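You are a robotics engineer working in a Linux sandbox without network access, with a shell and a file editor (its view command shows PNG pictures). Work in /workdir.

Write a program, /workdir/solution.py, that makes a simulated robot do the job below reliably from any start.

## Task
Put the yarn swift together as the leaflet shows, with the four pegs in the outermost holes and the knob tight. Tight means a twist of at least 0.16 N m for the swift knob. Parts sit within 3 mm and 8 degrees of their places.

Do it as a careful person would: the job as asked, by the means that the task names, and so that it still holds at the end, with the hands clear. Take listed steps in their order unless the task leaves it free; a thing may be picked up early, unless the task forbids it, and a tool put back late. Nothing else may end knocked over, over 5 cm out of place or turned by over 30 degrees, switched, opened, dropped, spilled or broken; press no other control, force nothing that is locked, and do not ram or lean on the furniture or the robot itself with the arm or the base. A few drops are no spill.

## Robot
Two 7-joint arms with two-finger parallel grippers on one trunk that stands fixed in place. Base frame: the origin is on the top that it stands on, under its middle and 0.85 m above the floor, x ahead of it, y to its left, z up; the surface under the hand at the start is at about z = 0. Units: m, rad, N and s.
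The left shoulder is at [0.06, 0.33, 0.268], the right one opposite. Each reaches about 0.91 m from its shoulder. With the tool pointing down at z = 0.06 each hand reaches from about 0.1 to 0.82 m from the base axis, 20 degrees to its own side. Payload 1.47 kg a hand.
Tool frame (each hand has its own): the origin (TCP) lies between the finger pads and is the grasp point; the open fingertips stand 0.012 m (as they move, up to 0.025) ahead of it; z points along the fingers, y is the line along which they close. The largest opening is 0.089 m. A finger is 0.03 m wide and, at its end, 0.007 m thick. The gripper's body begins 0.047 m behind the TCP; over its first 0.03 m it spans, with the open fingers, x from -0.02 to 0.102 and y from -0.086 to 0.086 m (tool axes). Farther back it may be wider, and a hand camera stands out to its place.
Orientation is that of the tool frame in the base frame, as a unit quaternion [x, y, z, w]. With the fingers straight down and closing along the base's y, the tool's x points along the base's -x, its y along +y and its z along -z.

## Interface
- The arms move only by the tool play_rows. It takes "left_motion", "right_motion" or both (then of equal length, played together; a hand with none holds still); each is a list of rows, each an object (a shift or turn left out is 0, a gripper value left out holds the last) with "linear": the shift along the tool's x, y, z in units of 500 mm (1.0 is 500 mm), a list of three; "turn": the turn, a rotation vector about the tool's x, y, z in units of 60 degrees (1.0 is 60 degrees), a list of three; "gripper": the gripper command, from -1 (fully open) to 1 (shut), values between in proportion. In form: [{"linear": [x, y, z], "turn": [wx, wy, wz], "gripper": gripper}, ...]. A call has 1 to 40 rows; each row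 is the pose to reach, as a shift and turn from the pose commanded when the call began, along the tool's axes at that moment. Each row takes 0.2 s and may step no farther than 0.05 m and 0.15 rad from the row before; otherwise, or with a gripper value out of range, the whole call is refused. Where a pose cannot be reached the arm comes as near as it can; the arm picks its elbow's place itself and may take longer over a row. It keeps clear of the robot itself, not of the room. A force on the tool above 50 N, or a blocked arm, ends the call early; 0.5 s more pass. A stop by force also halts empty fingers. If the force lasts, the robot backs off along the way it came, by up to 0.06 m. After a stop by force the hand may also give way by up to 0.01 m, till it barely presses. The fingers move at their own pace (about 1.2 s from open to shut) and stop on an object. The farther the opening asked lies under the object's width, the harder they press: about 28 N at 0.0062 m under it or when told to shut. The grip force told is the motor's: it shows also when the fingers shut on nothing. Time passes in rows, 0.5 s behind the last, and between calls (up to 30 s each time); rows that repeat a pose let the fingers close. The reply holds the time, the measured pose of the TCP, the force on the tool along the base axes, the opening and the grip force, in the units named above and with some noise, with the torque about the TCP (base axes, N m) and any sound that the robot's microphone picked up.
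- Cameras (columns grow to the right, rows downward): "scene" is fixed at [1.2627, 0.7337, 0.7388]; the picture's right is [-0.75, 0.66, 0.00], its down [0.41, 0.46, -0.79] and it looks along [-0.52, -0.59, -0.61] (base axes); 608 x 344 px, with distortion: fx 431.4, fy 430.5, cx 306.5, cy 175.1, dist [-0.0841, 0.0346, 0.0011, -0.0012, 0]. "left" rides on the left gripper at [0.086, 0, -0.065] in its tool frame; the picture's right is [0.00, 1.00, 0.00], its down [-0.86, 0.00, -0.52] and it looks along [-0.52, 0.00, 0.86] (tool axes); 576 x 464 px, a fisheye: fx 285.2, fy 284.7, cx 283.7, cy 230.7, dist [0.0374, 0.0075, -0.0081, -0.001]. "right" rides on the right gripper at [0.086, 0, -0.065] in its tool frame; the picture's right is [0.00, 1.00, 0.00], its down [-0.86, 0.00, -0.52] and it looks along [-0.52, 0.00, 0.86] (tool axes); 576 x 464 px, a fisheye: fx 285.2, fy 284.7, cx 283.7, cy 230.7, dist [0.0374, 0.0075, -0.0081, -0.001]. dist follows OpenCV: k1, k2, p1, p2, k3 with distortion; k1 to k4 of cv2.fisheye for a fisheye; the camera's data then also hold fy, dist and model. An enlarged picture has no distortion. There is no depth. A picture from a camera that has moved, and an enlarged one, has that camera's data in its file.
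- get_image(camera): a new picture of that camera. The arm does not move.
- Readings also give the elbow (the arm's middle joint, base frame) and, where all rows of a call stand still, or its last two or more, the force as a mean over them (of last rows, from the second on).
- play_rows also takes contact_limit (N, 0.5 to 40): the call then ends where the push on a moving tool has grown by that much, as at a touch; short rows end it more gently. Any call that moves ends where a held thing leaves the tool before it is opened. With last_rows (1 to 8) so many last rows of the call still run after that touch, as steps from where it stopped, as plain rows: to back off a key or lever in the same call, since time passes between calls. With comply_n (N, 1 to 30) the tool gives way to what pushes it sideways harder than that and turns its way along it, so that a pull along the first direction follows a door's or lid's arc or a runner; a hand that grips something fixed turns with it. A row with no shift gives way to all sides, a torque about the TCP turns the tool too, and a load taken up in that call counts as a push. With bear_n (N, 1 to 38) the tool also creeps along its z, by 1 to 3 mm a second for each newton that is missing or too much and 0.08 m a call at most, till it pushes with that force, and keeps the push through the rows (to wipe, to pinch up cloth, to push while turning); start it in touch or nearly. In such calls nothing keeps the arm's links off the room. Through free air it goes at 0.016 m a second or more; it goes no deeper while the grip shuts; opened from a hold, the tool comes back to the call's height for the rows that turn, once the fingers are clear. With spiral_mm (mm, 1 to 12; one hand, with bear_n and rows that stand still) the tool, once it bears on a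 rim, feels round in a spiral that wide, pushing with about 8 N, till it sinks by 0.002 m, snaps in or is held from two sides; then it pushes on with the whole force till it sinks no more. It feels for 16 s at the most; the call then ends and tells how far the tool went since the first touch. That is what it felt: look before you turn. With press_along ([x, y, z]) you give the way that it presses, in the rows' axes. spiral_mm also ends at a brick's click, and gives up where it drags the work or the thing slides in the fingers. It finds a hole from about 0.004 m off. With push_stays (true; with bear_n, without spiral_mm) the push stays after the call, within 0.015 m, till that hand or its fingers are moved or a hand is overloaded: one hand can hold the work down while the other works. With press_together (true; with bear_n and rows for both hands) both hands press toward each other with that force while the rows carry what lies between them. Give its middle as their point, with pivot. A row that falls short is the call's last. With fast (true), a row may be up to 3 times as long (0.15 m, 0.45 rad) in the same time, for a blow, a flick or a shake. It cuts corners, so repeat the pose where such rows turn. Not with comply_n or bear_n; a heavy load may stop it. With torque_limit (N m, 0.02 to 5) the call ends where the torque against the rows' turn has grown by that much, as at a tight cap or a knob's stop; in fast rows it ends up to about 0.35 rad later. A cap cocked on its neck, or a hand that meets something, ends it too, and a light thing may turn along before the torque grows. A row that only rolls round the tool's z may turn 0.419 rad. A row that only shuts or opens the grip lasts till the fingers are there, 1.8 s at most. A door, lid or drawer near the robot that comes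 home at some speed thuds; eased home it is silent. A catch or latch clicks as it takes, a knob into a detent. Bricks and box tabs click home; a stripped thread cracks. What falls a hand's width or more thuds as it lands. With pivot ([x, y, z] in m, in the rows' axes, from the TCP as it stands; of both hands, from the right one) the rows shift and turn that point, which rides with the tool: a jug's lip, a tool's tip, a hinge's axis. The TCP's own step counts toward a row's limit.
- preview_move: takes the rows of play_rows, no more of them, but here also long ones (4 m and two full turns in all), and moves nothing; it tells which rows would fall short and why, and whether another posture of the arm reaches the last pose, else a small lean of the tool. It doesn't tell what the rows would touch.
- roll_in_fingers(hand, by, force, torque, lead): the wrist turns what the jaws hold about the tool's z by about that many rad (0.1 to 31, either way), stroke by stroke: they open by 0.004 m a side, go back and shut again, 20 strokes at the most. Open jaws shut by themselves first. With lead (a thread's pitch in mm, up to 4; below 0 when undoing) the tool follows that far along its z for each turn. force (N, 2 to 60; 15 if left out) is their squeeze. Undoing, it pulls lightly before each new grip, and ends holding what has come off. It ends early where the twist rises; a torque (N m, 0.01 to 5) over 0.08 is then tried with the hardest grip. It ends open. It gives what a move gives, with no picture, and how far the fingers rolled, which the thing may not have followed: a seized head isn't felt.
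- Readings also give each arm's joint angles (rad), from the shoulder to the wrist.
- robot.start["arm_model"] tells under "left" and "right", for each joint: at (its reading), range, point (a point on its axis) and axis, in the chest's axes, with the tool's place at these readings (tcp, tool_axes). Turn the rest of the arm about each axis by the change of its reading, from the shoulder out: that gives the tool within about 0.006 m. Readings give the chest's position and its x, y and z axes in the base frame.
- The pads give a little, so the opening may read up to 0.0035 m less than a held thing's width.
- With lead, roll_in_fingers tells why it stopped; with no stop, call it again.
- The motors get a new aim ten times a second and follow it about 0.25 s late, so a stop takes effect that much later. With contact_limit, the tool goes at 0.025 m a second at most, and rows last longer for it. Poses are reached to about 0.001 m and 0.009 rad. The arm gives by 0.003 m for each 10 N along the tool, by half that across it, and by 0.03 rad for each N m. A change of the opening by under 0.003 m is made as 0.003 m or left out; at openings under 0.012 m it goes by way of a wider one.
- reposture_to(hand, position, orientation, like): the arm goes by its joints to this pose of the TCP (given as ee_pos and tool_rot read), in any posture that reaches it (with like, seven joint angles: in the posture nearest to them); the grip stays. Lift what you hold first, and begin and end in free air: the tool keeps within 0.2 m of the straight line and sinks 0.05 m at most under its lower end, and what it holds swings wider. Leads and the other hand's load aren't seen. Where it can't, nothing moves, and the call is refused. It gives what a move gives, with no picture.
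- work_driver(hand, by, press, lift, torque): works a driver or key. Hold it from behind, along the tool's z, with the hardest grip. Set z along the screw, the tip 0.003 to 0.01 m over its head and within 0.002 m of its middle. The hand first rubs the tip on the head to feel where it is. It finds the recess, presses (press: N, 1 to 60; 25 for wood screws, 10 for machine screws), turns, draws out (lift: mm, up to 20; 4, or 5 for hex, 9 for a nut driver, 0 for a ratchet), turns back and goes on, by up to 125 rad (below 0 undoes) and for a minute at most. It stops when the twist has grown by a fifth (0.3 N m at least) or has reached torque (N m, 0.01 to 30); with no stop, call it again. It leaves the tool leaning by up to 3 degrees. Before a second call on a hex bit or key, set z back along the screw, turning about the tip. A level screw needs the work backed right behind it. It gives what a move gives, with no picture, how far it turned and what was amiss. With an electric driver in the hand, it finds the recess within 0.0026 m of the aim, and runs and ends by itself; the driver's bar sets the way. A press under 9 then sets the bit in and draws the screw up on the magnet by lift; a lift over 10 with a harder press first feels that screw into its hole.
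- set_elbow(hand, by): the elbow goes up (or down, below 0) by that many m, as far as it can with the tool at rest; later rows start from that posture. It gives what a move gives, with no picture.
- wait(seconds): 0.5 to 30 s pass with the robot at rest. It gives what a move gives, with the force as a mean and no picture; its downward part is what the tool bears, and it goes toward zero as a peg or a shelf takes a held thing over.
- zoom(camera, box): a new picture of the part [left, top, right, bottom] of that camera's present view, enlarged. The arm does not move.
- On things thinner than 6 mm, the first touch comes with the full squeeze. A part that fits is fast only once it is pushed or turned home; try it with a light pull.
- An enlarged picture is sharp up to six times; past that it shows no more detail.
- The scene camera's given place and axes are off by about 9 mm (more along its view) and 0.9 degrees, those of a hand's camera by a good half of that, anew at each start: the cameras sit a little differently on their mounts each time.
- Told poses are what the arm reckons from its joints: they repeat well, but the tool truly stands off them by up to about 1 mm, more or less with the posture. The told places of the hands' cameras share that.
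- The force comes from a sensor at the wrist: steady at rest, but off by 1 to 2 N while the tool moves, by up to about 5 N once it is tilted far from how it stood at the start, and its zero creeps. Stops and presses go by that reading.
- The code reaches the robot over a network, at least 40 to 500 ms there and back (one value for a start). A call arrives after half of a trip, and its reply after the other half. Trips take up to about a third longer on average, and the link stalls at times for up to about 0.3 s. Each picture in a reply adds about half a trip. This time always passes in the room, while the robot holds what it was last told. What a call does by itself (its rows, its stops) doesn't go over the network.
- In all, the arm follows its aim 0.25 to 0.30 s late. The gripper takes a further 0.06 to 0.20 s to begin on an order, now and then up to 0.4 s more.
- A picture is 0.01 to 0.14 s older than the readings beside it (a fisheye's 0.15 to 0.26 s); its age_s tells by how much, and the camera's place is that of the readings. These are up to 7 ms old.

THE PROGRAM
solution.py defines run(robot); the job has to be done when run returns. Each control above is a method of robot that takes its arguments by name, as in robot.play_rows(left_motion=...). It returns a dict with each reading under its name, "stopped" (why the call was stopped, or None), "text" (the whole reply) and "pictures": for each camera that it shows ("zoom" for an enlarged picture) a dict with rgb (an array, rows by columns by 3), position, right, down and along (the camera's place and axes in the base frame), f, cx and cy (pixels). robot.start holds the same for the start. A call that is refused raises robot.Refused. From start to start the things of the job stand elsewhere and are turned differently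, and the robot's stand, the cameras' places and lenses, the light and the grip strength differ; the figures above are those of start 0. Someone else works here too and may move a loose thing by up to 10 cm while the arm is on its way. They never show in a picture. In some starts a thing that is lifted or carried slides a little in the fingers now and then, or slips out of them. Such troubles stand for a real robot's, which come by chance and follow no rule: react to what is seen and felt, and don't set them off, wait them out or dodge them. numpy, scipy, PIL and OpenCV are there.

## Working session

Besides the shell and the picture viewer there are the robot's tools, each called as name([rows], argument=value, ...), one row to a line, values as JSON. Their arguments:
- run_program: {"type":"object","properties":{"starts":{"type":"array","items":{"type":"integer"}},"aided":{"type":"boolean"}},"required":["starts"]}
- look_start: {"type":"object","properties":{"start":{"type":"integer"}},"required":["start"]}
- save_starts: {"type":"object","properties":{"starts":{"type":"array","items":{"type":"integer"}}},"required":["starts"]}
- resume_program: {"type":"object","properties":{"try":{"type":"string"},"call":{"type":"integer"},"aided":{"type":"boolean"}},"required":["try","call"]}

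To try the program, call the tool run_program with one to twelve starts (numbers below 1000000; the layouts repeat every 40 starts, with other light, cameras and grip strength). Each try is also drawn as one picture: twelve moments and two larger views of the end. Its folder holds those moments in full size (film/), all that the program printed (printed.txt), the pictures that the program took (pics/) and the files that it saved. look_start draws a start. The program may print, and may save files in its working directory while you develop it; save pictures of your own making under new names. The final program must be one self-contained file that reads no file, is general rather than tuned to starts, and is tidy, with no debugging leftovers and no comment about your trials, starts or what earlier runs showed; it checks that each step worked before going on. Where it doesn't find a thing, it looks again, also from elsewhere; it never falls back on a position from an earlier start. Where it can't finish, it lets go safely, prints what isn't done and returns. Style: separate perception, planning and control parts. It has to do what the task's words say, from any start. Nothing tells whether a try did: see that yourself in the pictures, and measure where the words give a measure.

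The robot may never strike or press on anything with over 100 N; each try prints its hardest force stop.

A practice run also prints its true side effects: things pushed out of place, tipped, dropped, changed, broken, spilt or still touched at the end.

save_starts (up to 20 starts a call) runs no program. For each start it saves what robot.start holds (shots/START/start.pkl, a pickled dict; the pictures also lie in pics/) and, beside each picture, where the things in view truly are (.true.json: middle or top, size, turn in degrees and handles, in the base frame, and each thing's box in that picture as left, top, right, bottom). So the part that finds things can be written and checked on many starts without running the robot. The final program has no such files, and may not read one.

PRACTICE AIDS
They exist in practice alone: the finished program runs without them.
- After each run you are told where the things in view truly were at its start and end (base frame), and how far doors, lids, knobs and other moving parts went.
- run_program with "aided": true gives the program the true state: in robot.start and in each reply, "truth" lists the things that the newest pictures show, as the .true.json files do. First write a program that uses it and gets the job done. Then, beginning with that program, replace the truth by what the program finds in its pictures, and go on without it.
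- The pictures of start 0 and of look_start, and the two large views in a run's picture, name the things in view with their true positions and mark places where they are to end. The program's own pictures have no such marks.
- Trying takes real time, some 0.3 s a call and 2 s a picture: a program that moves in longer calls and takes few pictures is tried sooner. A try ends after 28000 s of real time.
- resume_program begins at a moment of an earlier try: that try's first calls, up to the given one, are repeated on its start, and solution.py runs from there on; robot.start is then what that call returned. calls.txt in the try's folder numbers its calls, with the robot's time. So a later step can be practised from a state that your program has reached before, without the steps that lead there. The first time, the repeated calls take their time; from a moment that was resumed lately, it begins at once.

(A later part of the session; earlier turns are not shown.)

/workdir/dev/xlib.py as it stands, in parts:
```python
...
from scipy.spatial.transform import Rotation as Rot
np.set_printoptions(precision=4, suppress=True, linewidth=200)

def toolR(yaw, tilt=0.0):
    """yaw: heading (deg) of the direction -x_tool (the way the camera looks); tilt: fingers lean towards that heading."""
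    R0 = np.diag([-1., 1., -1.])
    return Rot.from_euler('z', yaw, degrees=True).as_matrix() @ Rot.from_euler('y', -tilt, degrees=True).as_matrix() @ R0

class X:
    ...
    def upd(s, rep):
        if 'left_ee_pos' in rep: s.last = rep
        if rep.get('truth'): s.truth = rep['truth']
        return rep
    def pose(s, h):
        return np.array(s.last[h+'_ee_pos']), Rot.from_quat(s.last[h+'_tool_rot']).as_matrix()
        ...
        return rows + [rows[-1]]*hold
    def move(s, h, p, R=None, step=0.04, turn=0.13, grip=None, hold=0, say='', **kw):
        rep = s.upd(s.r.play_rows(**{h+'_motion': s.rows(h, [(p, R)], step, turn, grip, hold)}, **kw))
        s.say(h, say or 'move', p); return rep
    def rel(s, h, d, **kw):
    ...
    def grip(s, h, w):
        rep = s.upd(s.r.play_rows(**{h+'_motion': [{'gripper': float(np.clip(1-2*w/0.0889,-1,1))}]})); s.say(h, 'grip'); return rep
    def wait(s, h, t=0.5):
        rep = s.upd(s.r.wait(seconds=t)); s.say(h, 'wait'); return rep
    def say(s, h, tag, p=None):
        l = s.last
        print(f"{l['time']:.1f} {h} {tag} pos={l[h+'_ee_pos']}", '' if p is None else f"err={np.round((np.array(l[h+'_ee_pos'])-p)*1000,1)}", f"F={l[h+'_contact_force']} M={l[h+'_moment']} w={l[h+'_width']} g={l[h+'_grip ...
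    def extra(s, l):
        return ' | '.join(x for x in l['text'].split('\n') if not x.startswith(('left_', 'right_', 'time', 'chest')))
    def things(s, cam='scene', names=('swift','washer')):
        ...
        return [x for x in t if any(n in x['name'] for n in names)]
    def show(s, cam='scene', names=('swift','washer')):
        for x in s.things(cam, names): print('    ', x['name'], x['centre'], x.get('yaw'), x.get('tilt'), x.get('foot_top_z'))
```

```bash
cd /workdir; cut -c1-420 runs/004_start0/printed.txt | grep -v '^     ' | head -60; ls runs/004_start0/pics; cat > dev/mont.py <<'E'
import sys,glob
from PIL import Image, ImageDraw
def mont(fs,out='/workdir/m1.png',cols=3,w=480):
    ims=[Image.open(f).convert('RGB') for f in fs]
    ims=[i.resize((w,int(i.height*w/i.width))) for i in ims]
    h=max(i.height for i in ims); cols=min(cols,len(ims))
    im=Image.new('RGB',(w*cols,h*((len(ims)+cols-1)//cols)))
    for k,(i,f) in enumerate(zip(ims,fs)):
        ImageDraw.Draw(i).text((3,3),f.split('/')[-1],fill=(255,0,255)); im.paste(i,(w*(k%cols),h*(k//cols)))
    im.save(out)
if __name__=='__main__':
    a=sys.argv[1:]; cols=int(a[0]); w=int(a[1]); mont(a[2:],cols=cols,w=w)
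E
python3 dev/mont.py 3 500 runs/004_start0/pics/*zoom.png $(ls runs/004_start0/pics/*left.png | tail -1)
```

```text
<class 'list'> [{'name': 'swift arm', 'centre': [0.75, 0.282, 0.019], 'size': [0.4, 0.03, 0.02], 'yaw': 180.0, 'tilt': 0, 'foot_top_z': [0.009, 0.029]}, {'name': 'swift arm', 'centre': [0.55, 0.34, 0.019], 'size': [0.4, 0.03, 0.02], 'yaw': -180.0, 'tilt': 180, 'foot_top_z': [0.009, 0.029]}, {'name': 'nylon washer'
1.3 left move pos=[0.5004, 0.2504, 0.2998] err=[ 0.4  0.4 -0.2] F=[0.0, 0.2, 0.1] M=[-0.02, -0.02, 0.01] w=0.0888 g=0.1 stop=None left joints allow a turn about the tool's z of: [0.873, -5.934]
time: 1.3
left_ee_pos: [0.5004, 0.2504, 0.2998]
left_tool_rot: [-0.001, 1.0, 0.0, -0.002]
left_contact_force: [0.0, 0.2, 0.1]
left_moment: [-0.02, -0.02, 0.01]
left_width: 0.0888
left_grip_force: 0.1
left_joint angles: [1.724, -0.552, -1.246, 1.92, -0.524, 1.44, -2.532]
left_elbow: [0.13, 0.46, 0.526]
right_ee_pos: [0.5524, -0.0386, 0.286]
right_tool_rot: [0.0, 1.0, 0.0, 0.0]
right_contact_force: [-0.2, 0.0, 0.0]
right_moment: [0.0, -0.03, 0.0]
right_width: 0.0888
right_grip_force: 0.0
right_joint angles: [0.049, 0.389, 0.62, 1.443, -0.227, 1.381, -2.464]
right_elbow: [0.2089, -0.292, 0.5228]
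left joints allow a turn about the tool's z of: [0.873, -5.934]
chest position: [-0.0, -0.0001, 0.2679]
chest axes: [[1.0, 0.0, 0.0], [0.0, 1.0, 0.0], [0.0, 0.0, 1.0]]
dict_keys(['stopped', 'text', 'time', 'left_ee_pos', 'left_tool_rot', 'left_contact_force', 'left_moment', 'left_width', 'left_grip_force', 'left_joint angles', 'left_elbow', 'right_ee_pos', 'right_tool_rot', 'right_contact_force', 'right_moment', 'right_width', 'right_grip_force', 'right_joint angles', 'right_elbow', "left joints allow a turn about the tool's z of", 'chest position', 'chest axes', 'truth', 'pictures
{'stopped': None, 'text': 'left hand would fall short: row 1 (row 1: joint 1 at its end (1 is at the shoulder); short by 0.147 m and 0.0 rad; no clear posture reaches the last pose from here)', 'left hand would fall short': 'row 1 (row 1: joint 1 at its end (1 is at the shoulder); short by 0.147 m and 0.0 rad; no clear posture reaches the last pose from here)', 'truth': [{'name': 'swift arm', 'centre': [0.75, 0.282, 
{'stopped': None, 'text': 'every row is in reach', 'every row is in reach': '', 'truth': [{'name': 'swift arm', 'centre': [0.75, 0.282, 0.019], 'size': [0.4, 0.03, 0.02], 'yaw': 180.0, 'tilt': 0, 'foot_top_z': [0.009, 0.029]}, {'name': 'swift arm', 'centre': [0.55, 0.34, 0.019], 'size': [0.4, 0.03, 0.02], 'yaw': -180.0, 'tilt': 180, 'foot_top_z': [0.009, 0.029]}, {'name': 'nylon washer', 'centre': [0.758, 0.182, 0.01
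5.8 right move pos=[0.4723, -0.0908, 0.3014] err=[22.3  9.2  1.4] F=[0.6, 4.5, 1.0] M=[-0.56, 0.09, -0.04] w=0.0888 g=0.1 stop=stopped in row 13 (right hand): the arm was blocked (forearm on something outside); the commanded pose is now the measured one right hand out of reach, approached as far as the arm can: row 12 (row 12: joint 2, 7 at its end (1 is at the shoulder); short by 0.007 m and 0.105 rad) | right joint
7.3 left move pos=[0.4499, 0.2004, 0.2003] err=[-0.1  0.4  0.3] F=[0.1, 0.1, 0.4] M=[-0.01, 0.02, 0.01] w=0.0888 g=0.0 stop=None left joints allow a turn about the tool's z of: [1.047, -5.76] | the right forearm leant on something, up to 5 N | hardest press of base, trunk or arm so far: 53 N | stops so far: 1
9.4 left grip pos=[0.45, 0.2001, 0.2002]  F=[0.2, 0.2, 0.3] M=[-0.03, 0.03, 0.01] w=0.0336 g=0.1 stop=None left joints allow a turn about the tool's z of: [1.047, -5.76] | hardest press of base, trunk or arm so far: 53 N | stops so far: 1
12.9 left move pos=[0.4495, 0.2002, 0.1999] err=[-0.5  0.2 -0.1] F=[0.1, 0.2, 0.1] M=[-0.03, 0.01, 0.0] w=0.0336 g=0.0 stop=None left joints allow a turn about the tool's z of: [2.618, -4.189] | hardest press of base, trunk or arm so far: 53 N | stops so far: 1
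14.8 left grip pos=[0.45, 0.2003, 0.1997]  F=[0.3, -0.4, 0.4] M=[0.05, 0.05, 0.0] w=0.0888 g=0.2 stop=None left joints allow a turn about the tool's z of: [2.618, -4.189] | hardest press of base, trunk or arm so far: 53 N | stops so far: 1
18.0 right move pos=[0.4506, -0.1501, 0.2995] err=[ 0.6 -0.1 -0.5] F=[-0.5, 1.1, 0.2] M=[-0.16, -0.08, 0.0] w=0.0888 g=0.1 stop=None right joints allow a turn about the tool's z of: [5.585, -1.222] | hardest press of base, trunk or arm so far: 53 N | stops so far: 1
21.4 left move pos=[0.6504, 0.1863, 0.2003] err=[ 0.4 -0.7  0.3] F=[0.3, 0.1, 0.5] M=[-0.01, 0.05, 0.0] w=0.0601 g=0.1 stop=None left joints allow a turn about the tool's z of: [0.0, -6.283] | hardest press of base, trunk or arm so far: 53 N | stops so far: 1
taken dict_keys(['stopped', 'text', 'taken', 'truth', 'pictures'])
23.1 left move pos=[0.6493, 0.1874, 0.1048] err=[-0.7  0.4 -0.2] F=[-0.2, -0.1, 0.4] M=[0.02, -0.03, 0.01] w=0.0601 g=0.1 stop=None left joints allow a turn about the tool's z of: [0.0, -6.283] | hardest press of base, trunk or arm so far: 53 N | stops so far: 1
24.0 left move pos=[0.6503, 0.1864, 0.1051] err=[ 0.3 -0.6  0.1] F=[0.2, -0.1, 0.1] M=[0.04, 0.03, -0.01] w=0.0601 g=0.0 stop=None left joints allow a turn about the tool's z of: [0.0, -6.283] | hardest press of base, trunk or arm so far: 53 N | stops so far: 1
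25.9 left grip pos=[0.6508, 0.1874, 0.1058]  F=[0.0, 0.7, 1.3] M=[0.05, 0.0, 0.01] w=0.008 g=28.1 stop=None left joints allow a turn about the tool's z of: [0.0, -6.283] | hardest press of base, trunk or arm so far: 53 N | stops so far: 1
27.0 left wait pos=[0.6508, 0.1874, 0.1058]  F=[0.4, 1.3, 1.2] M=[0.02, 0.01, 0.01] w=0.008 g=27.7 stop=None hardest press of base, trunk or arm so far: 53 N | stops so far: 1
29.1 left move pos=[0.6501, 0.1872, 0.1063] err=[-0.7 -0.2 -5.5] F=[5.4, 0.8, -6.9] M=[0.03, -0.15, 0.01] w=0.008 g=28.2 stop=None left joints allow a turn about the tool's z of: [0.0, -6.283] | hardest press of base, trunk or arm so far: 53 N | stops so far: 1
30.2 left wait pos=[0.6501, 0.1872, 0.1063]  F=[5.1, 1.0, -7.0] M=[0.01, -0.15, 0.0] w=0.008 g=28.0 stop=None hardest press of base, trunk or arm so far: 53 N | stops so far: 1
33.6 left move pos=[0.6498, 0.1871, 0.1219] err=[-0.3 -0.1  5.6] F=[0.2, -0.1, -12.8] M=[0.02, 0.02, 0.0] w=0.008 g=27.8 stop=None left joints allow a turn about the tool's z of: [0.0, -6.283] | hardest press of base, trunk or arm so far: 53 N | stops so far: 1
34.7 left wait pos=[0.6497, 0.1872, 0.1217]  F=[0.1, -0.1, -12.8] M=[0.02, 0.0, 0.0] w=0.008 g=28.5 stop=None hardest press of base, trunk or arm so far: 53 N | stops so far: 1
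000_left.json
000_left.png
000_right.json
000_right.png
000_scene.json
000_scene.png
007_right.json
007_right.png
008_zoom.json
008_zoom.png
010_zoom.json
010_zoom.png
013_zoom.json
013_zoom.png
015_zoom.json
015_zoom.png
019_left.json
019_left.png
028_scene.json
028_scene.png
031_scene.json
031_scene.png
```

View /workdir/m1.png

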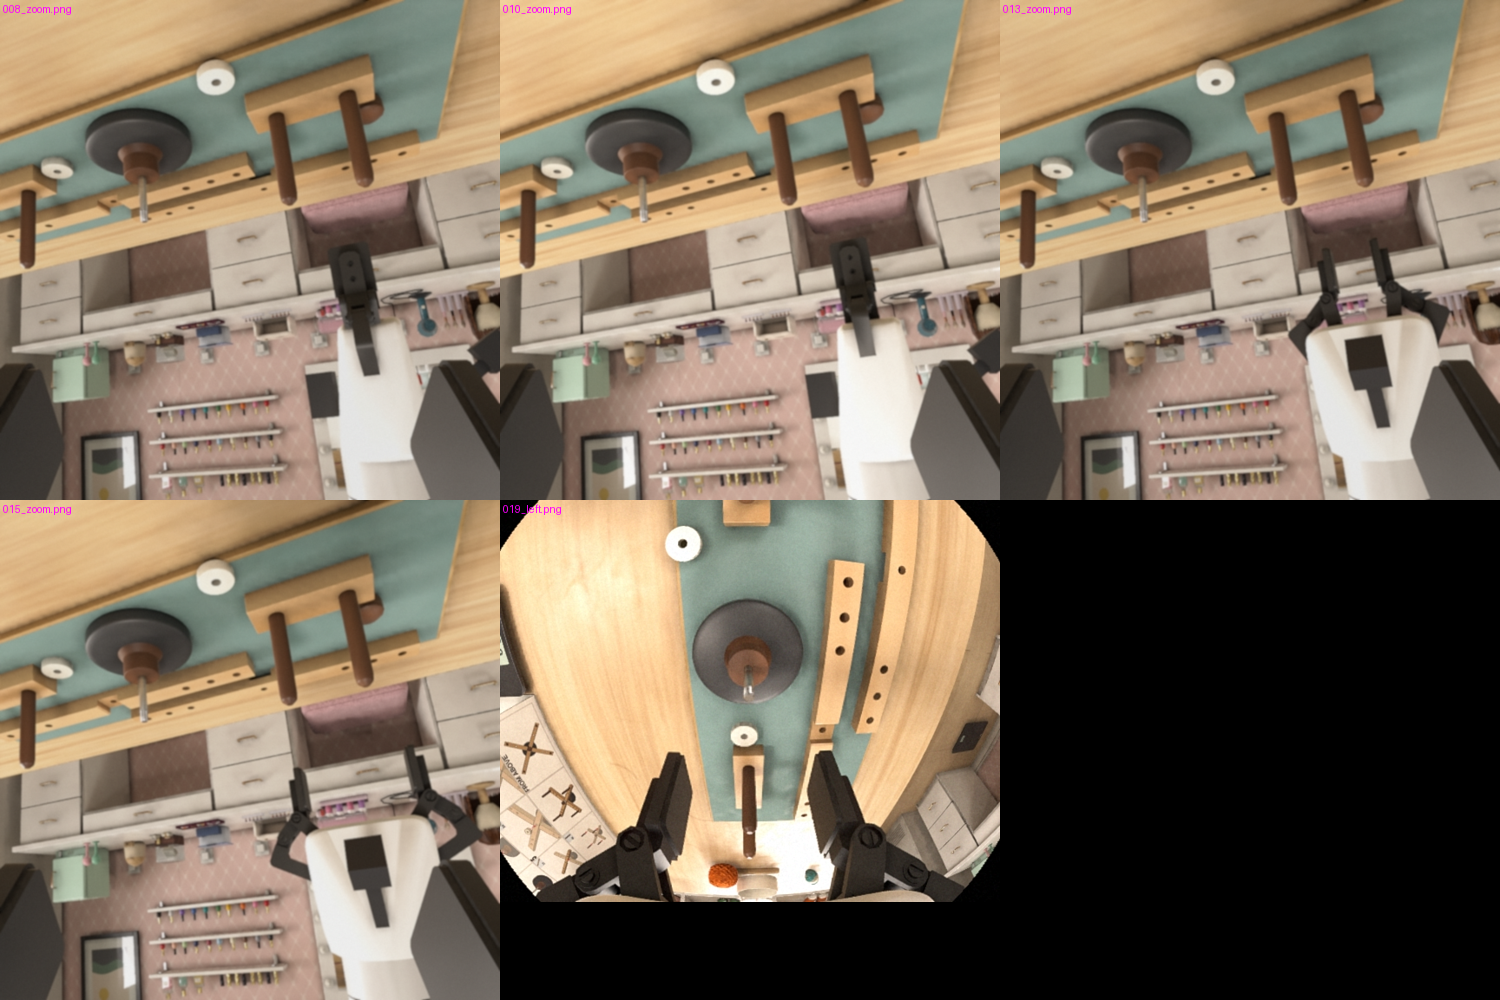

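```bash
cd /workdir && python3 - <<'E'
import re
s=open('dev/xlib.py').read()
s=s.replace("if not x.startswith(('left_', 'right_', 'time', 'chest')))","if not x.startswith(('left_', 'right_', 'time', 'chest','left joints','right joints','hardest','stops so')))")
s=s.replace("""    def show(s,""","""    def step(s, h, d=(0,0,0), n=1, hold=0, w=(0,0,0), say='step', **kw):
        R = s.pose(h)[1]
        rows = [{'linear': list(R.T@np.array(d)*i/n/0.5), 'turn': list(R.T@np.array(w)*i/n/np.radians(60))} for i in range(1, n+1)]
        rep = s.upd(s.r.play_rows(**{h+'_motion': rows+[rows[-1]]*hold}, **kw)); s.say(h, say); return rep
    def zoom_at(s, h, p, half=50):
        pos, R = s.pose(h)
        c = pos + R@[0.086,0,-0.065]; A = R@np.array([[0,1,0],[-0.856,0,-0.517],[-0.517,0,0.856]]).T
        v = A.T@(np.array(p)-c); th = np.arctan2(np.hypot(*v[:2]), v[2]); uv = v[:2]/np.hypot(*v[:2])*th*(1+0.0374*th**2)*285+[284,231]
        return s.upd(s.r.zoom(camera=h, box=[int(uv[0]-half), int(uv[1]-half), int(uv[0]+half), int(uv[1]+half)]))
    def show(s,""")
open('dev/xlib.py','w').write(s)
E
cat > dev/e2.py <<'E'
def run(robot):
    x = X(robot); h='left'
    x.move(h, [0.6,0.187,0.25], toolR(0))
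    for i in range(3): x.wait(h)
    for i in range(5): x.step(h,[0.0003,0,0])
    for i in range(5): x.step(h,[-0.0003,0,0])
    for i in range(4): x.step(h,[0,0.0003,0], hold=2)
    for i in range(4): x.step(h,[0,-0.0003,0], hold=2)
    for i in range(3):
        x.step(h,[0,0,-0.02], n=2, hold=2); x.step(h,[0,0,0.02], n=2, hold=2)
    # washer
    R = toolR(-45)
    x.move(h, [0.535,0.128,0.2], toolR(-90), grip=0.05)
    R = toolR(-90)
    R = toolR(-60)
    x.move(h, [0.535,0.128,0.2], toolR(60))
    x.zoom_at(h, [0.535,0.128,0.02])
    x.move(h, [0.535,0.128,0.06], toolR(60), step=0.02, hold=2, contact_limit=10)
    x.move(h, [0.535,0.128,0.034], toolR(60), step=0.02, hold=2, contact_limit=10)
    x.grip(h, 0.0)
    x.zoom_at(h, x.pose(h)[0]-[0,0,0.015], 70)
    x.move(h, [0.535,0.128,0.2], toolR(60))
    x.move(h, [0.65,0.187,0.2], toolR(60))
    x.move(h, [0.65,0.187,0.14], toolR(60), hold=2)
    x.zoom_at(h, x.pose(h)[0]-[0,0,0.025], 70)
    x.show(h, ('washer','foot'))
    x.step(h,[0,0,-0.06], n=30, contact_limit=4)
    x.show(h, ('washer','foot'))
    x.zoom_at(h, x.pose(h)[0]-[0,0,0.025], 70)
E
cat dev/xlib.py dev/e2.py > solution.py
```

```text
(no output)
```

run_program(starts=[0], aided=true)

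```text
start 0: the program ran to its end; ended at 63 s after 43 calls; force stops 0; side effects: swift washer top is still touched; picture: runs/005_start0/film.png
truly, at the start (base frame, m): swift arm middle [0.75, 0.282, 0.019], turned 180.0 degrees; swift arm middle [0.55, 0.34, 0.019], turned -180.0 degrees; nylon washer middle [0.758, 0.182, 0.014], turned 127.0 degrees; nylon washer middle [0.535, 0.128, 0.014], turned 162.0 degrees; swift peg middle [0.875, 0.187, 0.071], turned 180.0 degrees; swift peg middle [0.805, 0.187, 0.071], turned 180.0 degrees; swift peg middle [0.495, 0.187, 0.071], turned 180.0 degrees; swift peg middle [0.425, 0.187, 0.071], turned 180.0 degrees; swift knob middle [0.407, 0.237, 0.021], turned 35.0 degrees; label printer power switch middle [0.44, -0.19, 0.073], turned to -7.0 degrees (shut -7.0, open 7.0); parcel scale tare button middle [0.555, -0.164, 0.019], slid to -0.0 (shut 0.0, open 0.002); label printer print button middle [0.345, -0.19, 0.07], slid to -0.0 (shut 0.0, open 0.002); label printer lid middle [0.39, -0.266, 0.095], turned to -0.0 degrees (shut 0.0, open 100.0); parcel scale middle [0.61, -0.25, 0.009], turned 180.0 degrees; label printer middle [0.39, -0.205, 0.034], turned -180.0 degrees; swift foot middle [0.65, 0.187, 0.058], turned -180.0 degrees
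truly, at the end (base frame, m): swift arm middle [0.75, 0.282, 0.019], turned 180.0 degrees; swift arm middle [0.55, 0.34, 0.019], turned 180.0 degrees; nylon washer middle [0.758, 0.182, 0.014], turned 127.0 degrees; nylon washer middle [0.65, 0.187, 0.059], turned 162.0 degrees; swift peg middle [0.875, 0.187, 0.071], turned 180.0 degrees; swift peg middle [0.805, 0.187, 0.071], turned 180.0 degrees; swift peg middle [0.495, 0.187, 0.071], turned 180.0 degrees; swift peg middle [0.425, 0.187, 0.071], turned 180.0 degrees; swift knob middle [0.407, 0.237, 0.021], turned 35.0 degrees; swift foot middle [0.65, 0.187, 0.058], turned 180.0 degrees; swift kit board middle [0.65, 0.242, 0.016], turned 180.0 degrees; label printer power switch middle [0.44, -0.19, 0.073], turned to -7.0 degrees (shut -7.0, open 7.0); parcel scale tare button middle [0.555, -0.164, 0.019], slid to -0.0 (shut 0.0, open 0.002); work table second drawer middle [0.795, 0.325, -0.146], slid to 0.0 (shut 0.0, open 0.296); label printer print button middle [0.345, -0.19, 0.07], slid to -0.0 (shut 0.0, open 0.002); label printer lid middle [0.39, -0.266, 0.095], turned to -0.0 degrees (shut 0.0, open 100.0)
truly, parts that move: label printer power switch turns from -7 (shut) to 7 (open) degrees: -7 at the start, -7 to -7 on the way, -7 at the end; parcel scale tare button slides from 0 (shut) to 2 (open) mm: -0 at the start, -0 to -0 on the way, -0 at the end; label printer print button slides from 0 (shut) to 2 (open) mm: -0 at the start, -0 to -0 on the way, -0 at the end; label printer lid turns from 0 (shut) to 100 (open) degrees: -0 at the start, -0 to -0 on the way, -0 at the end; work table second drawer slides from 0 (shut) to 296 (open) mm: 0 at the start, 0 to 0 on the way, 0 at the end
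=[0.6003, 0.1881, 0.2494]  F=[0.1, -0.2, 0.4] M=[0.03, 0.0, 0.0] w=0.0888 g=0.0 stop=None 
24.6 left step pos=[0.5999, 0.1874, 0.2493]  F=[0.1, 0.1, 0.3] M=[-0.02, 0.01, 0.0] w=0.0888 g=0.1 stop=None 
26.1 left step pos=[0.5998, 0.1877, 0.2295]  F=[0.2, 0.4, 0.8] M=[-0.05, 0.03, 0.0] w=0.0888 g=0.1 stop=None 
27.6 left step pos=[0.5996, 0.1876, 0.2496]  F=[-0.1, 0.0, 0.0] M=[0.0, -0.01, 0.0] w=0.0888 g=0.2 stop=None 
29.1 left step pos=[0.5997, 0.1875, 0.2298]  F=[0.0, 0.1, 0.4] M=[-0.01, 0.0, 0.0] w=0.0888 g=0.0 stop=None 
30.6 left step pos=[0.5998, 0.1875, 0.2496]  F=[0.1, 0.1, 0.3] M=[-0.02, 0.01, 0.0] w=0.0888 g=0.0 stop=None 
32.1 left step pos=[0.6, 0.1876, 0.2297]  F=[0.2, 0.1, 0.7] M=[-0.01, 0.02, 0.01] w=0.0888 g=0.0 stop=None 
33.6 left step pos=[0.5995, 0.1874, 0.2499]  F=[0.2, -0.1, 0.1] M=[0.03, 0.03, 0.0] w=0.0888 g=0.1 stop=None 
36.3 left move pos=[0.5569, 0.1479, 0.2158] err=[21.9 19.9 15.8] F=[0.4, -0.1, -0.1] M=[0.03, 0.06, 0.0] w=0.05 g=0.1 stop=None left hand out of reach, approached as far as the arm can: row 10 (row 10: joint 7 at its end (1 is at the shoulder); short by 0.01 m and 0.157 rad)
40.4 left move pos=[0.5341, 0.1275, 0.1998] err=[-0.9 -0.5 -0.2] F=[-0.1, 0.1, 0.3] M=[0.0, -0.02, 0.01] w=0.05 g=0.0 stop=None 
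47.3 left move pos=[0.5354, 0.1275, 0.0602] err=[ 0.4 -0.5  0.2] F=[0.1, -0.1, 0.4] M=[0.02, 0.02, 0.0] w=0.05 g=0.0 stop=None 
49.4 left move pos=[0.5353, 0.1276, 0.0342] err=[ 0.3 -0.4  0.2] F=[0.2, 0.2, 0.4] M=[-0.02, 0.02, 0.0] w=0.05 g=0.0 stop=None 
50.9 left grip pos=[0.5354, 0.1276, 0.0342]  F=[0.2, 0.3, 0.4] M=[-0.05, 0.03, 0.01] w=0.0332 g=27.8 stop=None 
52.8 left move pos=[0.534, 0.1292, 0.2003] err=[-1.   1.2  0.3] F=[-0.2, 0.0, 0.1] M=[0.01, -0.03, 0.0] w=0.0332 g=28.2 stop=None 
54.3 left move pos=[0.6506, 0.1873, 0.2] err=[0.6 0.3 0. ] F=[0.5, -0.1, 0.0] M=[0.0, 0.07, 0.0] w=0.0332 g=27.8 stop=None 
55.8 left move pos=[0.6492, 0.1871, 0.1393] err=[-0.8  0.1 -0.7] F=[0.6, 0.2, 0.9] M=[-0.02, 0.09, 0.01] w=0.0332 g=28.1 stop=None 
     nylon washer [0.758, 0.182, 0.014] 127.0 0 [0.009, 0.019]
     nylon washer [0.649, 0.187, 0.12] 162.0 0 [0.114, 0.125]
     swift foot [0.65, 0.187, 0.058] 180.0 0 [0.009, 0.107]
63.0 left step pos=[0.6503, 0.1877, 0.0797]  F=[-0.1, 0.0, 0.7] M=[0.0, -0.02, 0.01] w=0.0332 g=28.0 stop=None 
     nylon washer [0.758, 0.182, 0.014] 127.0 0 [0.009, 0.019]
     nylon washer [0.65, 0.188, 0.059] 162.0 0 [0.054, 0.065]
     swift foot [0.65, 0.187, 0.058] 180.0 0 [0.009, 0.107]
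```

```bash
cd /workdir; d=$(ls -d runs/* | tail -1); cut -c1-260 $d/printed.txt; python3 dev/mont.py 4 420 $d/pics/*zoom.png
```

```text
1.9 left move pos=[0.5997, 0.1872, 0.2496] err=[-0.3  0.2 -0.4] F=[0.2, -0.4, 0.0] M=[0.05, 0.02, -0.01] w=0.0888 g=0.1 stop=None 
3.0 left wait pos=[0.5997, 0.1873, 0.2495]  F=[0.5, -0.1, 0.3] M=[0.01, 0.08, 0.0] w=0.0888 g=0.1 stop=None 
4.2 left wait pos=[0.5997, 0.1873, 0.2495]  F=[0.1, -0.2, 0.4] M=[0.03, 0.02, 0.0] w=0.0888 g=0.0 stop=None 
5.3 left wait pos=[0.5997, 0.1873, 0.2495]  F=[0.4, 0.1, 0.4] M=[-0.02, 0.05, 0.0] w=0.0888 g=0.1 stop=None 
6.2 left step pos=[0.5997, 0.1873, 0.2495]  F=[0.5, -0.2, 0.4] M=[0.03, 0.08, 0.0] w=0.0888 g=0.0 stop=None 
7.1 left step pos=[0.6011, 0.1874, 0.2492]  F=[-0.2, 0.2, 0.5] M=[-0.04, -0.03, 0.0] w=0.0888 g=0.1 stop=None 
8.0 left step pos=[0.6011, 0.1874, 0.2494]  F=[-0.2, 0.2, 0.5] M=[-0.04, -0.04, 0.0] w=0.0888 g=0.0 stop=None 
8.9 left step pos=[0.6011, 0.1874, 0.2494]  F=[-0.1, 0.1, 0.3] M=[-0.02, -0.02, -0.01] w=0.0888 g=0.0 stop=None 
9.8 left step pos=[0.6011, 0.1874, 0.2494]  F=[-0.2, 0.2, 0.5] M=[-0.04, -0.03, 0.0] w=0.0888 g=0.1 stop=None 
10.7 left step pos=[0.6011, 0.1874, 0.2494]  F=[-0.1, 0.2, 0.4] M=[-0.03, 0.0, 0.0] w=0.0888 g=0.2 stop=None 
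11.6 left step pos=[0.6011, 0.1874, 0.2494]  F=[-0.4, 0.3, 0.6] M=[-0.05, -0.06, 0.0] w=0.0888 g=0.0 stop=None 
12.4 left step pos=[0.6011, 0.1874, 0.2494]  F=[-0.2, 0.3, 0.4] M=[-0.06, -0.03, 0.0] w=0.0888 g=0.1 stop=None 
13.3 left step pos=[0.6011, 0.1874, 0.2494]  F=[-0.2, 0.4, 0.4] M=[-0.07, -0.02, 0.0] w=0.0888 g=0.0 stop=None 
14.2 left step pos=[0.5998, 0.1873, 0.2495]  F=[0.0, -0.1, 0.3] M=[0.02, 0.01, 0.0] w=0.0888 g=0.1 stop=None 
15.5 left step pos=[0.5998, 0.1873, 0.2494]  F=[-0.1, -0.1, 0.3] M=[0.01, -0.01, 0.0] w=0.0888 g=0.1 stop=None 
16.8 left step pos=[0.6003, 0.1881, 0.2494]  F=[0.2, 0.0, 0.6] M=[0.01, 0.03, 0.0] w=0.0888 g=0.0 stop=None 
18.1 left step pos=[0.6003, 0.1881, 0.2494]  F=[0.2, 0.0, 0.4] M=[0.0, 0.03, 0.01] w=0.0888 g=0.1 stop=None 
19.4 left step pos=[0.6003, 0.1881, 0.2494]  F=[0.0, 0.3, 0.4] M=[-0.04, 0.0, 0.0] w=0.0888 g=0.1 stop=None 
20.7 left step pos=[0.6003, 0.1881, 0.2494]  F=[0.1, 0.1, 0.4] M=[-0.02, 0.01, 0.0] w=0.0888 g=0.0 stop=None 
22.0 left step pos=[0.6003, 0.1881, 0.2494]  F=[0.0, 0.0, 0.4] M=[0.0, -0.01, 0.0] w=0.0888 g=0.2 stop=None 
23.3 left step pos=[0.6003, 0.1881, 0.2494]  F=[0.1, -0.2, 0.4] M=[0.03, 0.0, 0.0] w=0.0888 g=0.0 stop=None 
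24.6 left step pos=[0.5999, 0.1874, 0.2493]  F=[0.1, 0.1, 0.3] M=[-0.02, 0.01, 0.0] w=0.0888 g=0.1 stop=None 
26.1 left step pos=[0.5998, 0.1877, 0.2295]  F=[0.2, 0.4, 0.8] M=[-0.05, 0.03, 0.0] w=0.0888 g=0.1 stop=None 
27.6 left step pos=[0.5996, 0.1876, 0.2496]  F=[-0.1, 0.0, 0.0] M=[0.0, -0.01, 0.0] w=0.0888 g=0.2 stop=None 
29.1 left step pos=[0.5997, 0.1875, 0.2298]  F=[0.0, 0.1, 0.4] M=[-0.01, 0.0, 0.0] w=0.0888 g=0.0 stop=None 
30.6 left step pos=[0.5998, 0.1875, 0.2496]  F=[0.1, 0.1, 0.3] M=[-0.02, 0.01, 0.0] w=0.0888 g=0.0 stop=None 
32.1 left step pos=[0.6, 0.1876, 0.2297]  F=[0.2, 0.1, 0.7] M=[-0.01, 0.02, 0.01] w=0.0888 g=0.0 stop=None 
33.6 left step pos=[0.5995, 0.1874, 0.2499]  F=[0.2, -0.1, 0.1] M=[0.03, 0.03, 0.0] w=0.0888 g=0.1 stop=None 
36.3 left move pos=[0.5569, 0.1479, 0.2158] err=[21.9 19.9 15.8] F=[0.4, -0.1, -0.1] M=[0.03, 0.06, 0.0] w=0.05 g=0.1 stop=None left hand out of reach, approached as far as the arm can: row 10 (row 10: joint 7 at its end (1 is at the shoulder); short by 0.01 m
40.4 left move pos=[0.5341, 0.1275, 0.1998] err=[-0.9 -0.5 -0.2] F=[-0.1, 0.1, 0.3] M=[0.0, -0.02, 0.01] w=0.05 g=0.0 stop=None 
47.3 left move pos=[0.5354, 0.1275, 0.0602] err=[ 0.4 -0.5  0.2] F=[0.1, -0.1, 0.4] M=[0.02, 0.02, 0.0] w=0.05 g=0.0 stop=None 
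49.4 left move pos=[0.5353, 0.1276, 0.0342] err=[ 0.3 -0.4  0.2] F=[0.2, 0.2, 0.4] M=[-0.02, 0.02, 0.0] w=0.05 g=0.0 stop=None 
50.9 left grip pos=[0.5354, 0.1276, 0.0342]  F=[0.2, 0.3, 0.4] M=[-0.05, 0.03, 0.01] w=0.0332 g=27.8 stop=None 
52.8 left move pos=[0.534, 0.1292, 0.2003] err=[-1.   1.2  0.3] F=[-0.2, 0.0, 0.1] M=[0.01, -0.03, 0.0] w=0.0332 g=28.2 stop=None 
54.3 left move pos=[0.6506, 0.1873, 0.2] err=[0.6 0.3 0. ] F=[0.5, -0.1, 0.0] M=[0.0, 0.07, 0.0] w=0.0332 g=27.8 stop=None 
55.8 left move pos=[0.6492, 0.1871, 0.1393] err=[-0.8  0.1 -0.7] F=[0.6, 0.2, 0.9] M=[-0.02, 0.09, 0.01] w=0.0332 g=28.1 stop=None 
     nylon washer [0.758, 0.182, 0.014] 127.0 0 [0.009, 0.019]
     nylon washer [0.649, 0.187, 0.12] 162.0 0 [0.114, 0.125]
     swift foot [0.65, 0.187, 0.058] 180.0 0 [0.009, 0.107]
63.0 left step pos=[0.6503, 0.1877, 0.0797]  F=[-0.1, 0.0, 0.7] M=[0.0, -0.02, 0.01] w=0.0332 g=28.0 stop=None 
     nylon washer [0.758, 0.182, 0.014] 127.0 0 [0.009, 0.019]
     nylon washer [0.65, 0.188, 0.059] 162.0 0 [0.054, 0.065]
     swift foot [0.65, 0.187, 0.058] 180.0 0 [0.009, 0.107]
```

View /workdir/m1.png

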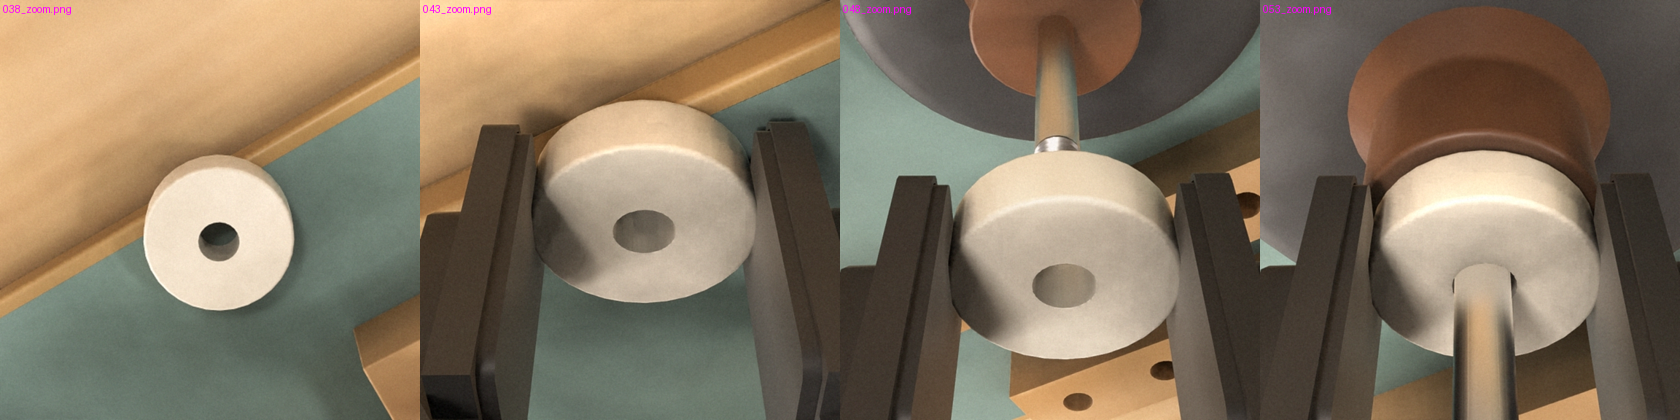

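```bash
cd /workdir && python3 - <<'E'
s=open('dev/xlib.py').read()
s=s.replace("np.set_printoptions(","_LOG=open('log.txt','w')\n_print=print\ndef print(*a): _print(*a,file=_LOG,flush=True)\nnp.set_printoptions(")
s=s.replace("def move(s, h, p, R=None, step=0.04, turn=0.13, grip=None, hold=0, say='', **kw):","def move(s, h, p, R=None, step=0.04, turn=0.13, grip=None, hold=0, say='', quiet=False, **kw):")
s=s.replace("s.say(h, say or 'move', p); return rep","(quiet and not rep['stopped'] and 'reach' not in rep['text']) or s.say(h, say or 'move', p); return rep")
s=s.replace("""    def show(s,""","""    def go(s, h, p, R=None, **kw):
        return s.move(h, p, R, quiet=True, **kw)
    def show(s,""")
s=s.replace('''f"{l['time']:.1f} {h} {tag} pos''','''f"{l['time']:.0f} {tag} pos''')
open('dev/xlib.py','w').write(s)
E
cat > dev/e3.py <<'E'
def run(robot):
    x = X(robot); h='left'
    F = np.array([0.65,0.187,0])
    def at(p,z): return np.array([p[0],p[1],z])
    # washer 1
    R = toolR(180); w=[0.535,0.128]
    x.go(h, [0.5,0.25,0.28], toolR(90)); x.go(h, at(w,0.25), toolR(120), grip=0.05)
    R = toolR(60)
    x.go(h, at(w,0.25), R)
    x.go(h, at(w,0.034), R, step=0.02, hold=2); x.grip(h, 0)
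    x.go(h, at(w,0.2), R); x.go(h, at(F,0.2), R); x.move(h, at(F,0.14), R, hold=2)
    x.step(h,[0,0,-0.09], n=20, contact_limit=4); x.show(h, ('washer',))
    x.grip(h, 0.05); x.go(h, at(F,0.25), R)
    print('ARM1')
    a=[0.735,0.282]; R=toolR(180)
    x.go(h, at(a,0.2), R, grip=0.05); x.move(h, at(a,0.034), R, step=0.02, hold=2); x.grip(h,0)
    x.zoom_at(h, [0.75,0.282,0.019], 90)
    x.go(h, at(a,0.2), R); x.wait(h); x.show(h, ('arm',))
    R=toolR(135); d=R[:,0]*0.015
    x.go(h, at(F-d,0.2), R); x.move(h, at(F-d,0.14), R, hold=2); x.show(h, ('arm',))
    x.step(h,[0,0,-0.09], n=20, contact_limit=4); x.show(h, ('arm','foot'))
    x.zoom_at(h, at(F,0.07), 90)
    x.grip(h, 0.05); x.go(h, at(F-d,0.25), R); x.show(h, ('arm',))
    print('ARM2')
    a=[0.515,0.34]; R=toolR(180)
    x.go(h, at(a,0.25), R, grip=0.05); x.move(h, at(a,0.036), R, step=0.02, hold=2); x.grip(h,0)
    x.zoom_at(h, [0.55,0.34,0.029], 90)
    x.go(h, at(a,0.2), R); x.wait(h); x.show(h, ('arm',))
    R=toolR(225); d=R[:,0]*0.035
    x.go(h, at(F-d,0.2), R); x.move(h, at(F-d,0.14), R, hold=2); x.show(h, ('arm',))
    x.step(h,[0,0,-0.09], n=20, contact_limit=4); x.show(h, ('arm','foot'))
    x.zoom_at(h, at(F,0.07), 90)
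    x.grip(h, 0.05); x.go(h, at(F-d,0.25), R); x.show(h, ('arm',))
    x.zoom_at(h, at(F,0.07), 60)
    robot.zoom(camera='scene',box=[300,165,380,230])
E
cat dev/xlib.py dev/e3.py > solution.py; cat > dev/last.sh <<'E'
d=$(ls -d /workdir/runs/* | tail -1); echo $d; f=$(find $d -name log.txt); cut -c1-${W:-240} $f; ls $d/pics/*zoom.png >/dev/null 2>&1 && python3 /workdir/dev/mont.py ${1:-4} ${2:-400} $d/pics/*zoom.png
E
```

```text
(no output)
```

run_program(starts=[0], aided=true)

```text
start 0: the program ran to its end; ended at 70 s after 46 calls; force stops 1, the hardest at 55 N; side effects: none; picture: runs/006_start0/film.png
truly, at the start (base frame, m): swift arm middle [0.75, 0.282, 0.019], turned 180.0 degrees; swift arm middle [0.55, 0.34, 0.019], turned -180.0 degrees; nylon washer middle [0.758, 0.182, 0.014], turned 127.0 degrees; nylon washer middle [0.535, 0.128, 0.014], turned 162.0 degrees; swift peg middle [0.875, 0.187, 0.071], turned 180.0 degrees; swift peg middle [0.805, 0.187, 0.071], turned 180.0 degrees; swift peg middle [0.495, 0.187, 0.071], turned 180.0 degrees; swift peg middle [0.425, 0.187, 0.071], turned 180.0 degrees; swift knob middle [0.407, 0.237, 0.021], turned 35.0 degrees; label printer power switch middle [0.44, -0.19, 0.073], turned to -7.0 degrees (shut -7.0, open 7.0); parcel scale tare button middle [0.555, -0.164, 0.019], slid to -0.0 (shut 0.0, open 0.002); label printer print button middle [0.345, -0.19, 0.07], slid to -0.0 (shut 0.0, open 0.002); label printer lid middle [0.39, -0.266, 0.095], turned to -0.0 degrees (shut 0.0, open 100.0); parcel scale middle [0.61, -0.25, 0.009], turned 180.0 degrees; label printer middle [0.39, -0.205, 0.034], turned -180.0 degrees; swift foot middle [0.65, 0.187,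 0.058], turned -180.0 degrees
truly, at the end (base frame, m): swift arm middle [0.725, 0.3, 0.034], turned 165.0 degrees; swift arm middle [0.55, 0.338, 0.019], turned -180.0 degrees; nylon washer middle [0.758, 0.182, 0.014], turned 127.0 degrees; nylon washer middle [0.651, 0.187, 0.059], turned 159.0 degrees; swift peg middle [0.875, 0.187, 0.071], turned -178.0 degrees; swift peg middle [0.805, 0.187, 0.071], turned -180.0 degrees; swift peg middle [0.495, 0.187, 0.071], turned -180.0 degrees; swift peg middle [0.425, 0.187, 0.071], turned -180.0 degrees; swift knob middle [0.407, 0.237, 0.021], turned 35.0 degrees; swift foot middle [0.65, 0.187, 0.058], turned -180.0 degrees; swift kit board middle [0.65, 0.242, 0.016], turned -180.0 degrees; label printer power switch middle [0.44, -0.19, 0.073], turned to -7.0 degrees (shut -7.0, open 7.0); parcel scale tare button middle [0.555, -0.164, 0.019], slid to -0.0 (shut 0.0, open 0.002); label printer print button middle [0.345, -0.19, 0.07], slid to -0.0 (shut 0.0, open 0.002); label printer lid middle [0.39, -0.266, 0.095], turned to -0.0 degrees (shut 0.0, open 100.0); label printer middle [0.39, -0.205, 0.034], turned -180.0 degrees
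truly, parts that move: label printer power switch turns from -7 (shut) to 7 (open) degrees: -7 at the start, -7 to -7 on the way, -7 at the end; parcel scale tare button slides from 0 (shut) to 2 (open) mm: -0 at the start, -0 to -0 on the way, -0 at the end; label printer print button slides from 0 (shut) to 2 (open) mm: -0 at the start, -0 to -0 on the way, -0 at the end; label printer lid turns from 0 (shut) to 100 (open) degrees: -0 at the start, -0 to -0 on the way, -0 at the end; work table third drawer slides from 0 (shut) to 296 (open) mm: 0 at the start, 0 to 0 on the way, 0 at the end; work table second drawer slides from 0 (shut) to 296 (open) mm: 0 at the start, 0 to 0 on the way, 0 at the end
```

```bash
cd /workdir; sh dev/last.sh 3 420; wc -l $(ls -d /workdir/runs/* | tail -1)/calls.txt
```

```text
/workdir/runs/006_start0
7 move pos=[0.5478, 0.1444, 0.25] err=[12.8 16.4  0. ] F=[1.2, 1.3, -0.8] M=[-0.13, 0.14, 0.0] w=0.05 g=0.0 stop=stopped in row 9 (left hand): the force on the tool passed its limit at 55 N (the readings are from after the stop) (hand on th
12 grip pos=[0.5386, 0.1266, 0.0343]  F=[-1.4, 1.2, 4.2] M=[0.01, 0.16, -0.03] w=0.0336 g=27.7 stop=None 
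17 move pos=[0.6496, 0.1879, 0.1408] err=[-0.4  0.9  0.8] F=[-0.2, 0.0, 0.1] M=[0.0, -0.03, 0.0] w=0.0336 g=28.4 stop=None 
19 step pos=[0.6506, 0.1873, 0.122]  F=[-0.1, 1.6, -0.3] M=[0.02, 0.05, 0.0] w=0.0336 g=27.8 stop=stopped in row 7 (left hand): the force on the tool changed by as much as was asked; the commanded pose now lies on the row's line, as far alo
     nylon washer [0.758, 0.182, 0.014] 127.0 0 [0.009, 0.019]
     nylon washer [0.65, 0.186, 0.102] 163.0 1 [0.096, 0.107]
20 grip pos=[0.6504, 0.1895, 0.1215]  F=[0.0, 0.0, 0.4] M=[-0.01, 0.0, 0.0] w=0.0504 g=0.0 stop=None the left upper arm leant on something, up to 21 N
ARM1
29 move pos=[0.7363, 0.2827, 0.0345] err=[1.3 0.7 0.5] F=[0.0, 0.2, 0.4] M=[-0.03, 0.0, 0.0] w=0.0504 g=0.0 stop=None 
30 grip pos=[0.7363, 0.2824, 0.0344]  F=[-0.3, -1.2, 0.5] M=[0.05, -0.03, 0.01] w=0.03 g=27.9 stop=None 
34 wait pos=[0.7351, 0.2824, 0.1998]  F=[-0.1, 0.0, -1.4] M=[-0.01, 0.0, 0.0] w=0.03 g=27.8 stop=None 
     swift arm [0.749, 0.282, 0.184] 180.0 0 [0.174, 0.195]
     swift arm [0.55, 0.34, 0.019] -180.0 180 [0.009, 0.029]
36 move pos=[0.7002, 0.2636, 0.1955] err=[60.8 66.  -4.5] F=[0.3, -0.1, -1.5] M=[0.03, 0.08, 0.0] w=0.03 g=27.7 stop=stopped in row 5 (left hand): the arm was blocked (upper arm on something outside); the commanded pose is now the measured 
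38 move pos=[0.6878, 0.2622, 0.1789] err=[48.4 64.6 38.9] F=[-0.2, 0.2, -1.3] M=[0.0, -0.02, 0.0] w=0.03 g=27.7 stop=stopped in row 3 (left hand): the arm was blocked (upper arm on something outside); the commanded pose is now the measured 
     swift arm [0.701, 0.257, 0.164] 156.0 1 [0.151, 0.177]
     swift arm [0.55, 0.34, 0.019] -180.0 180 [0.009, 0.029]
43 step pos=[0.6882, 0.2624, 0.1025]  F=[-0.3, -0.1, 1.3] M=[-0.02, -0.15, -0.01] w=0.03 g=28.1 stop=stopped in row 19 (left hand): the force on the tool changed by as much as was asked; the commanded pose now lies on the row's line, as far
     swift arm [0.698, 0.257, 0.09] 156.0 15 [0.029, 0.15]
     swift arm [0.55, 0.34, 0.019] -180.0 180 [0.009, 0.029]
     swift foot [0.65, 0.187, 0.058] -180.0 0 [0.009, 0.107]
45 grip pos=[0.6882, 0.2624, 0.1024]  F=[-0.2, -0.3, 0.7] M=[0.05, -0.04, 0.0] w=0.0496 g=0.2 stop=None 
46 move pos=[0.6798, 0.2525, 0.1402] err=[  40.4   54.9 -109.8] F=[0.6, 0.2, 1.4] M=[-0.08, 0.07, 0.0] w=0.0496 g=0.1 stop=stopped in row 3 (left hand): the arm was blocked (upper arm on something outside); the commanded pose is now the mea
     swift arm [0.699, 0.258, 0.09] 156.0 15 [0.029, 0.15]
     swift arm [0.55, 0.34, 0.019] -180.0 180 [0.009, 0.029]
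ARM2
48 move pos=[0.6673, 0.2818, 0.1283] err=[ 152.3  -58.2 -121.7] F=[0.4, 0.1, 0.3] M=[-0.03, 0.06, 0.0] w=0.0496 g=0.1 stop=stopped in row 3 (left hand): the arm was blocked (upper arm on something outside); the commanded pose is now the mea
51 move pos=[0.515, 0.34, 0.0355] err=[ 0.   0.  -0.5] F=[-0.2, 0.3, 0.4] M=[-0.04, -0.03, 0.01] w=0.0496 g=0.0 stop=None 
52 grip pos=[0.5149, 0.3404, 0.0357]  F=[-0.4, 1.6, 1.2] M=[-0.01, -0.05, -0.04] w=0.0332 g=27.8 stop=None 
54 move pos=[0.5155, 0.3391, 0.1537] err=[  0.5  -0.9 -46.3] F=[0.6, 0.3, 0.2] M=[-0.05, 0.08, -0.01] w=0.0 g=22.9 stop=stopped in row 4 (left hand): the held thing left the tool; the commanded pose is now the measured one stopped in row 4 
55 wait pos=[0.5156, 0.3389, 0.1535]  F=[0.3, -0.2, 0.1] M=[0.02, 0.05, 0.0] w=0.0 g=22.8 stop=None 
     swift arm [0.725, 0.3, 0.034] 165.0 13 [0.009, 0.059]
     swift arm [0.55, 0.338, 0.019] -180.0 180 [0.009, 0.029]
59 move pos=[0.6186, 0.1671, 0.2049] err=[-6.7  4.8  4.9] F=[0.0, 0.1, 0.5] M=[-0.02, 0.0, 0.0] w=0.0 g=22.5 stop=stopped in row 7 (left hand): the arm was blocked (upper arm on something outside); the commanded pose is now the measured one
61 move pos=[0.6235, 0.1567, 0.16] err=[-1.8 -5.6 20. ] F=[0.2, 0.2, 0.2] M=[-0.03, 0.04, 0.01] w=0.0 g=22.7 stop=stopped in row 4 (left hand): the arm was blocked (upper arm on something outside); the commanded pose is now the measured one
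     swift arm [0.725, 0.3, 0.034] 165.0 13 [0.009, 0.059]
     swift arm [0.55, 0.338, 0.019] -180.0 180 [0.009, 0.029]
66 step pos=[0.6247, 0.1521, 0.0972]  F=[-0.3, 0.0, 0.2] M=[-0.01, -0.06, 0.0] w=0.0 g=23.4 stop=stopped in row 18 (left hand): the arm was blocked (upper arm on something outside); the commanded pose is now the measured one the left upper 
     swift arm [0.725, 0.3, 0.034] 165.0 13 [0.009, 0.059]
     swift arm [0.55, 0.338, 0.019] -180.0 180 [0.009, 0.029]
     swift foot [0.65, 0.187, 0.058] -180.0 0 [0.009, 0.107]
68 grip pos=[0.6247, 0.152, 0.0971]  F=[-0.2, 0.0, 0.5] M=[0.01, -0.04, 0.0] w=0.05 g=0.0 stop=None 
     swift arm [0.725, 0.3, 0.034] 165.0 13 [0.009, 0.059]
     swift arm [0.55, 0.338, 0.019] -180.0 180 [0.009, 0.029]
46 /workdir/runs/006_start0/calls.txt
```

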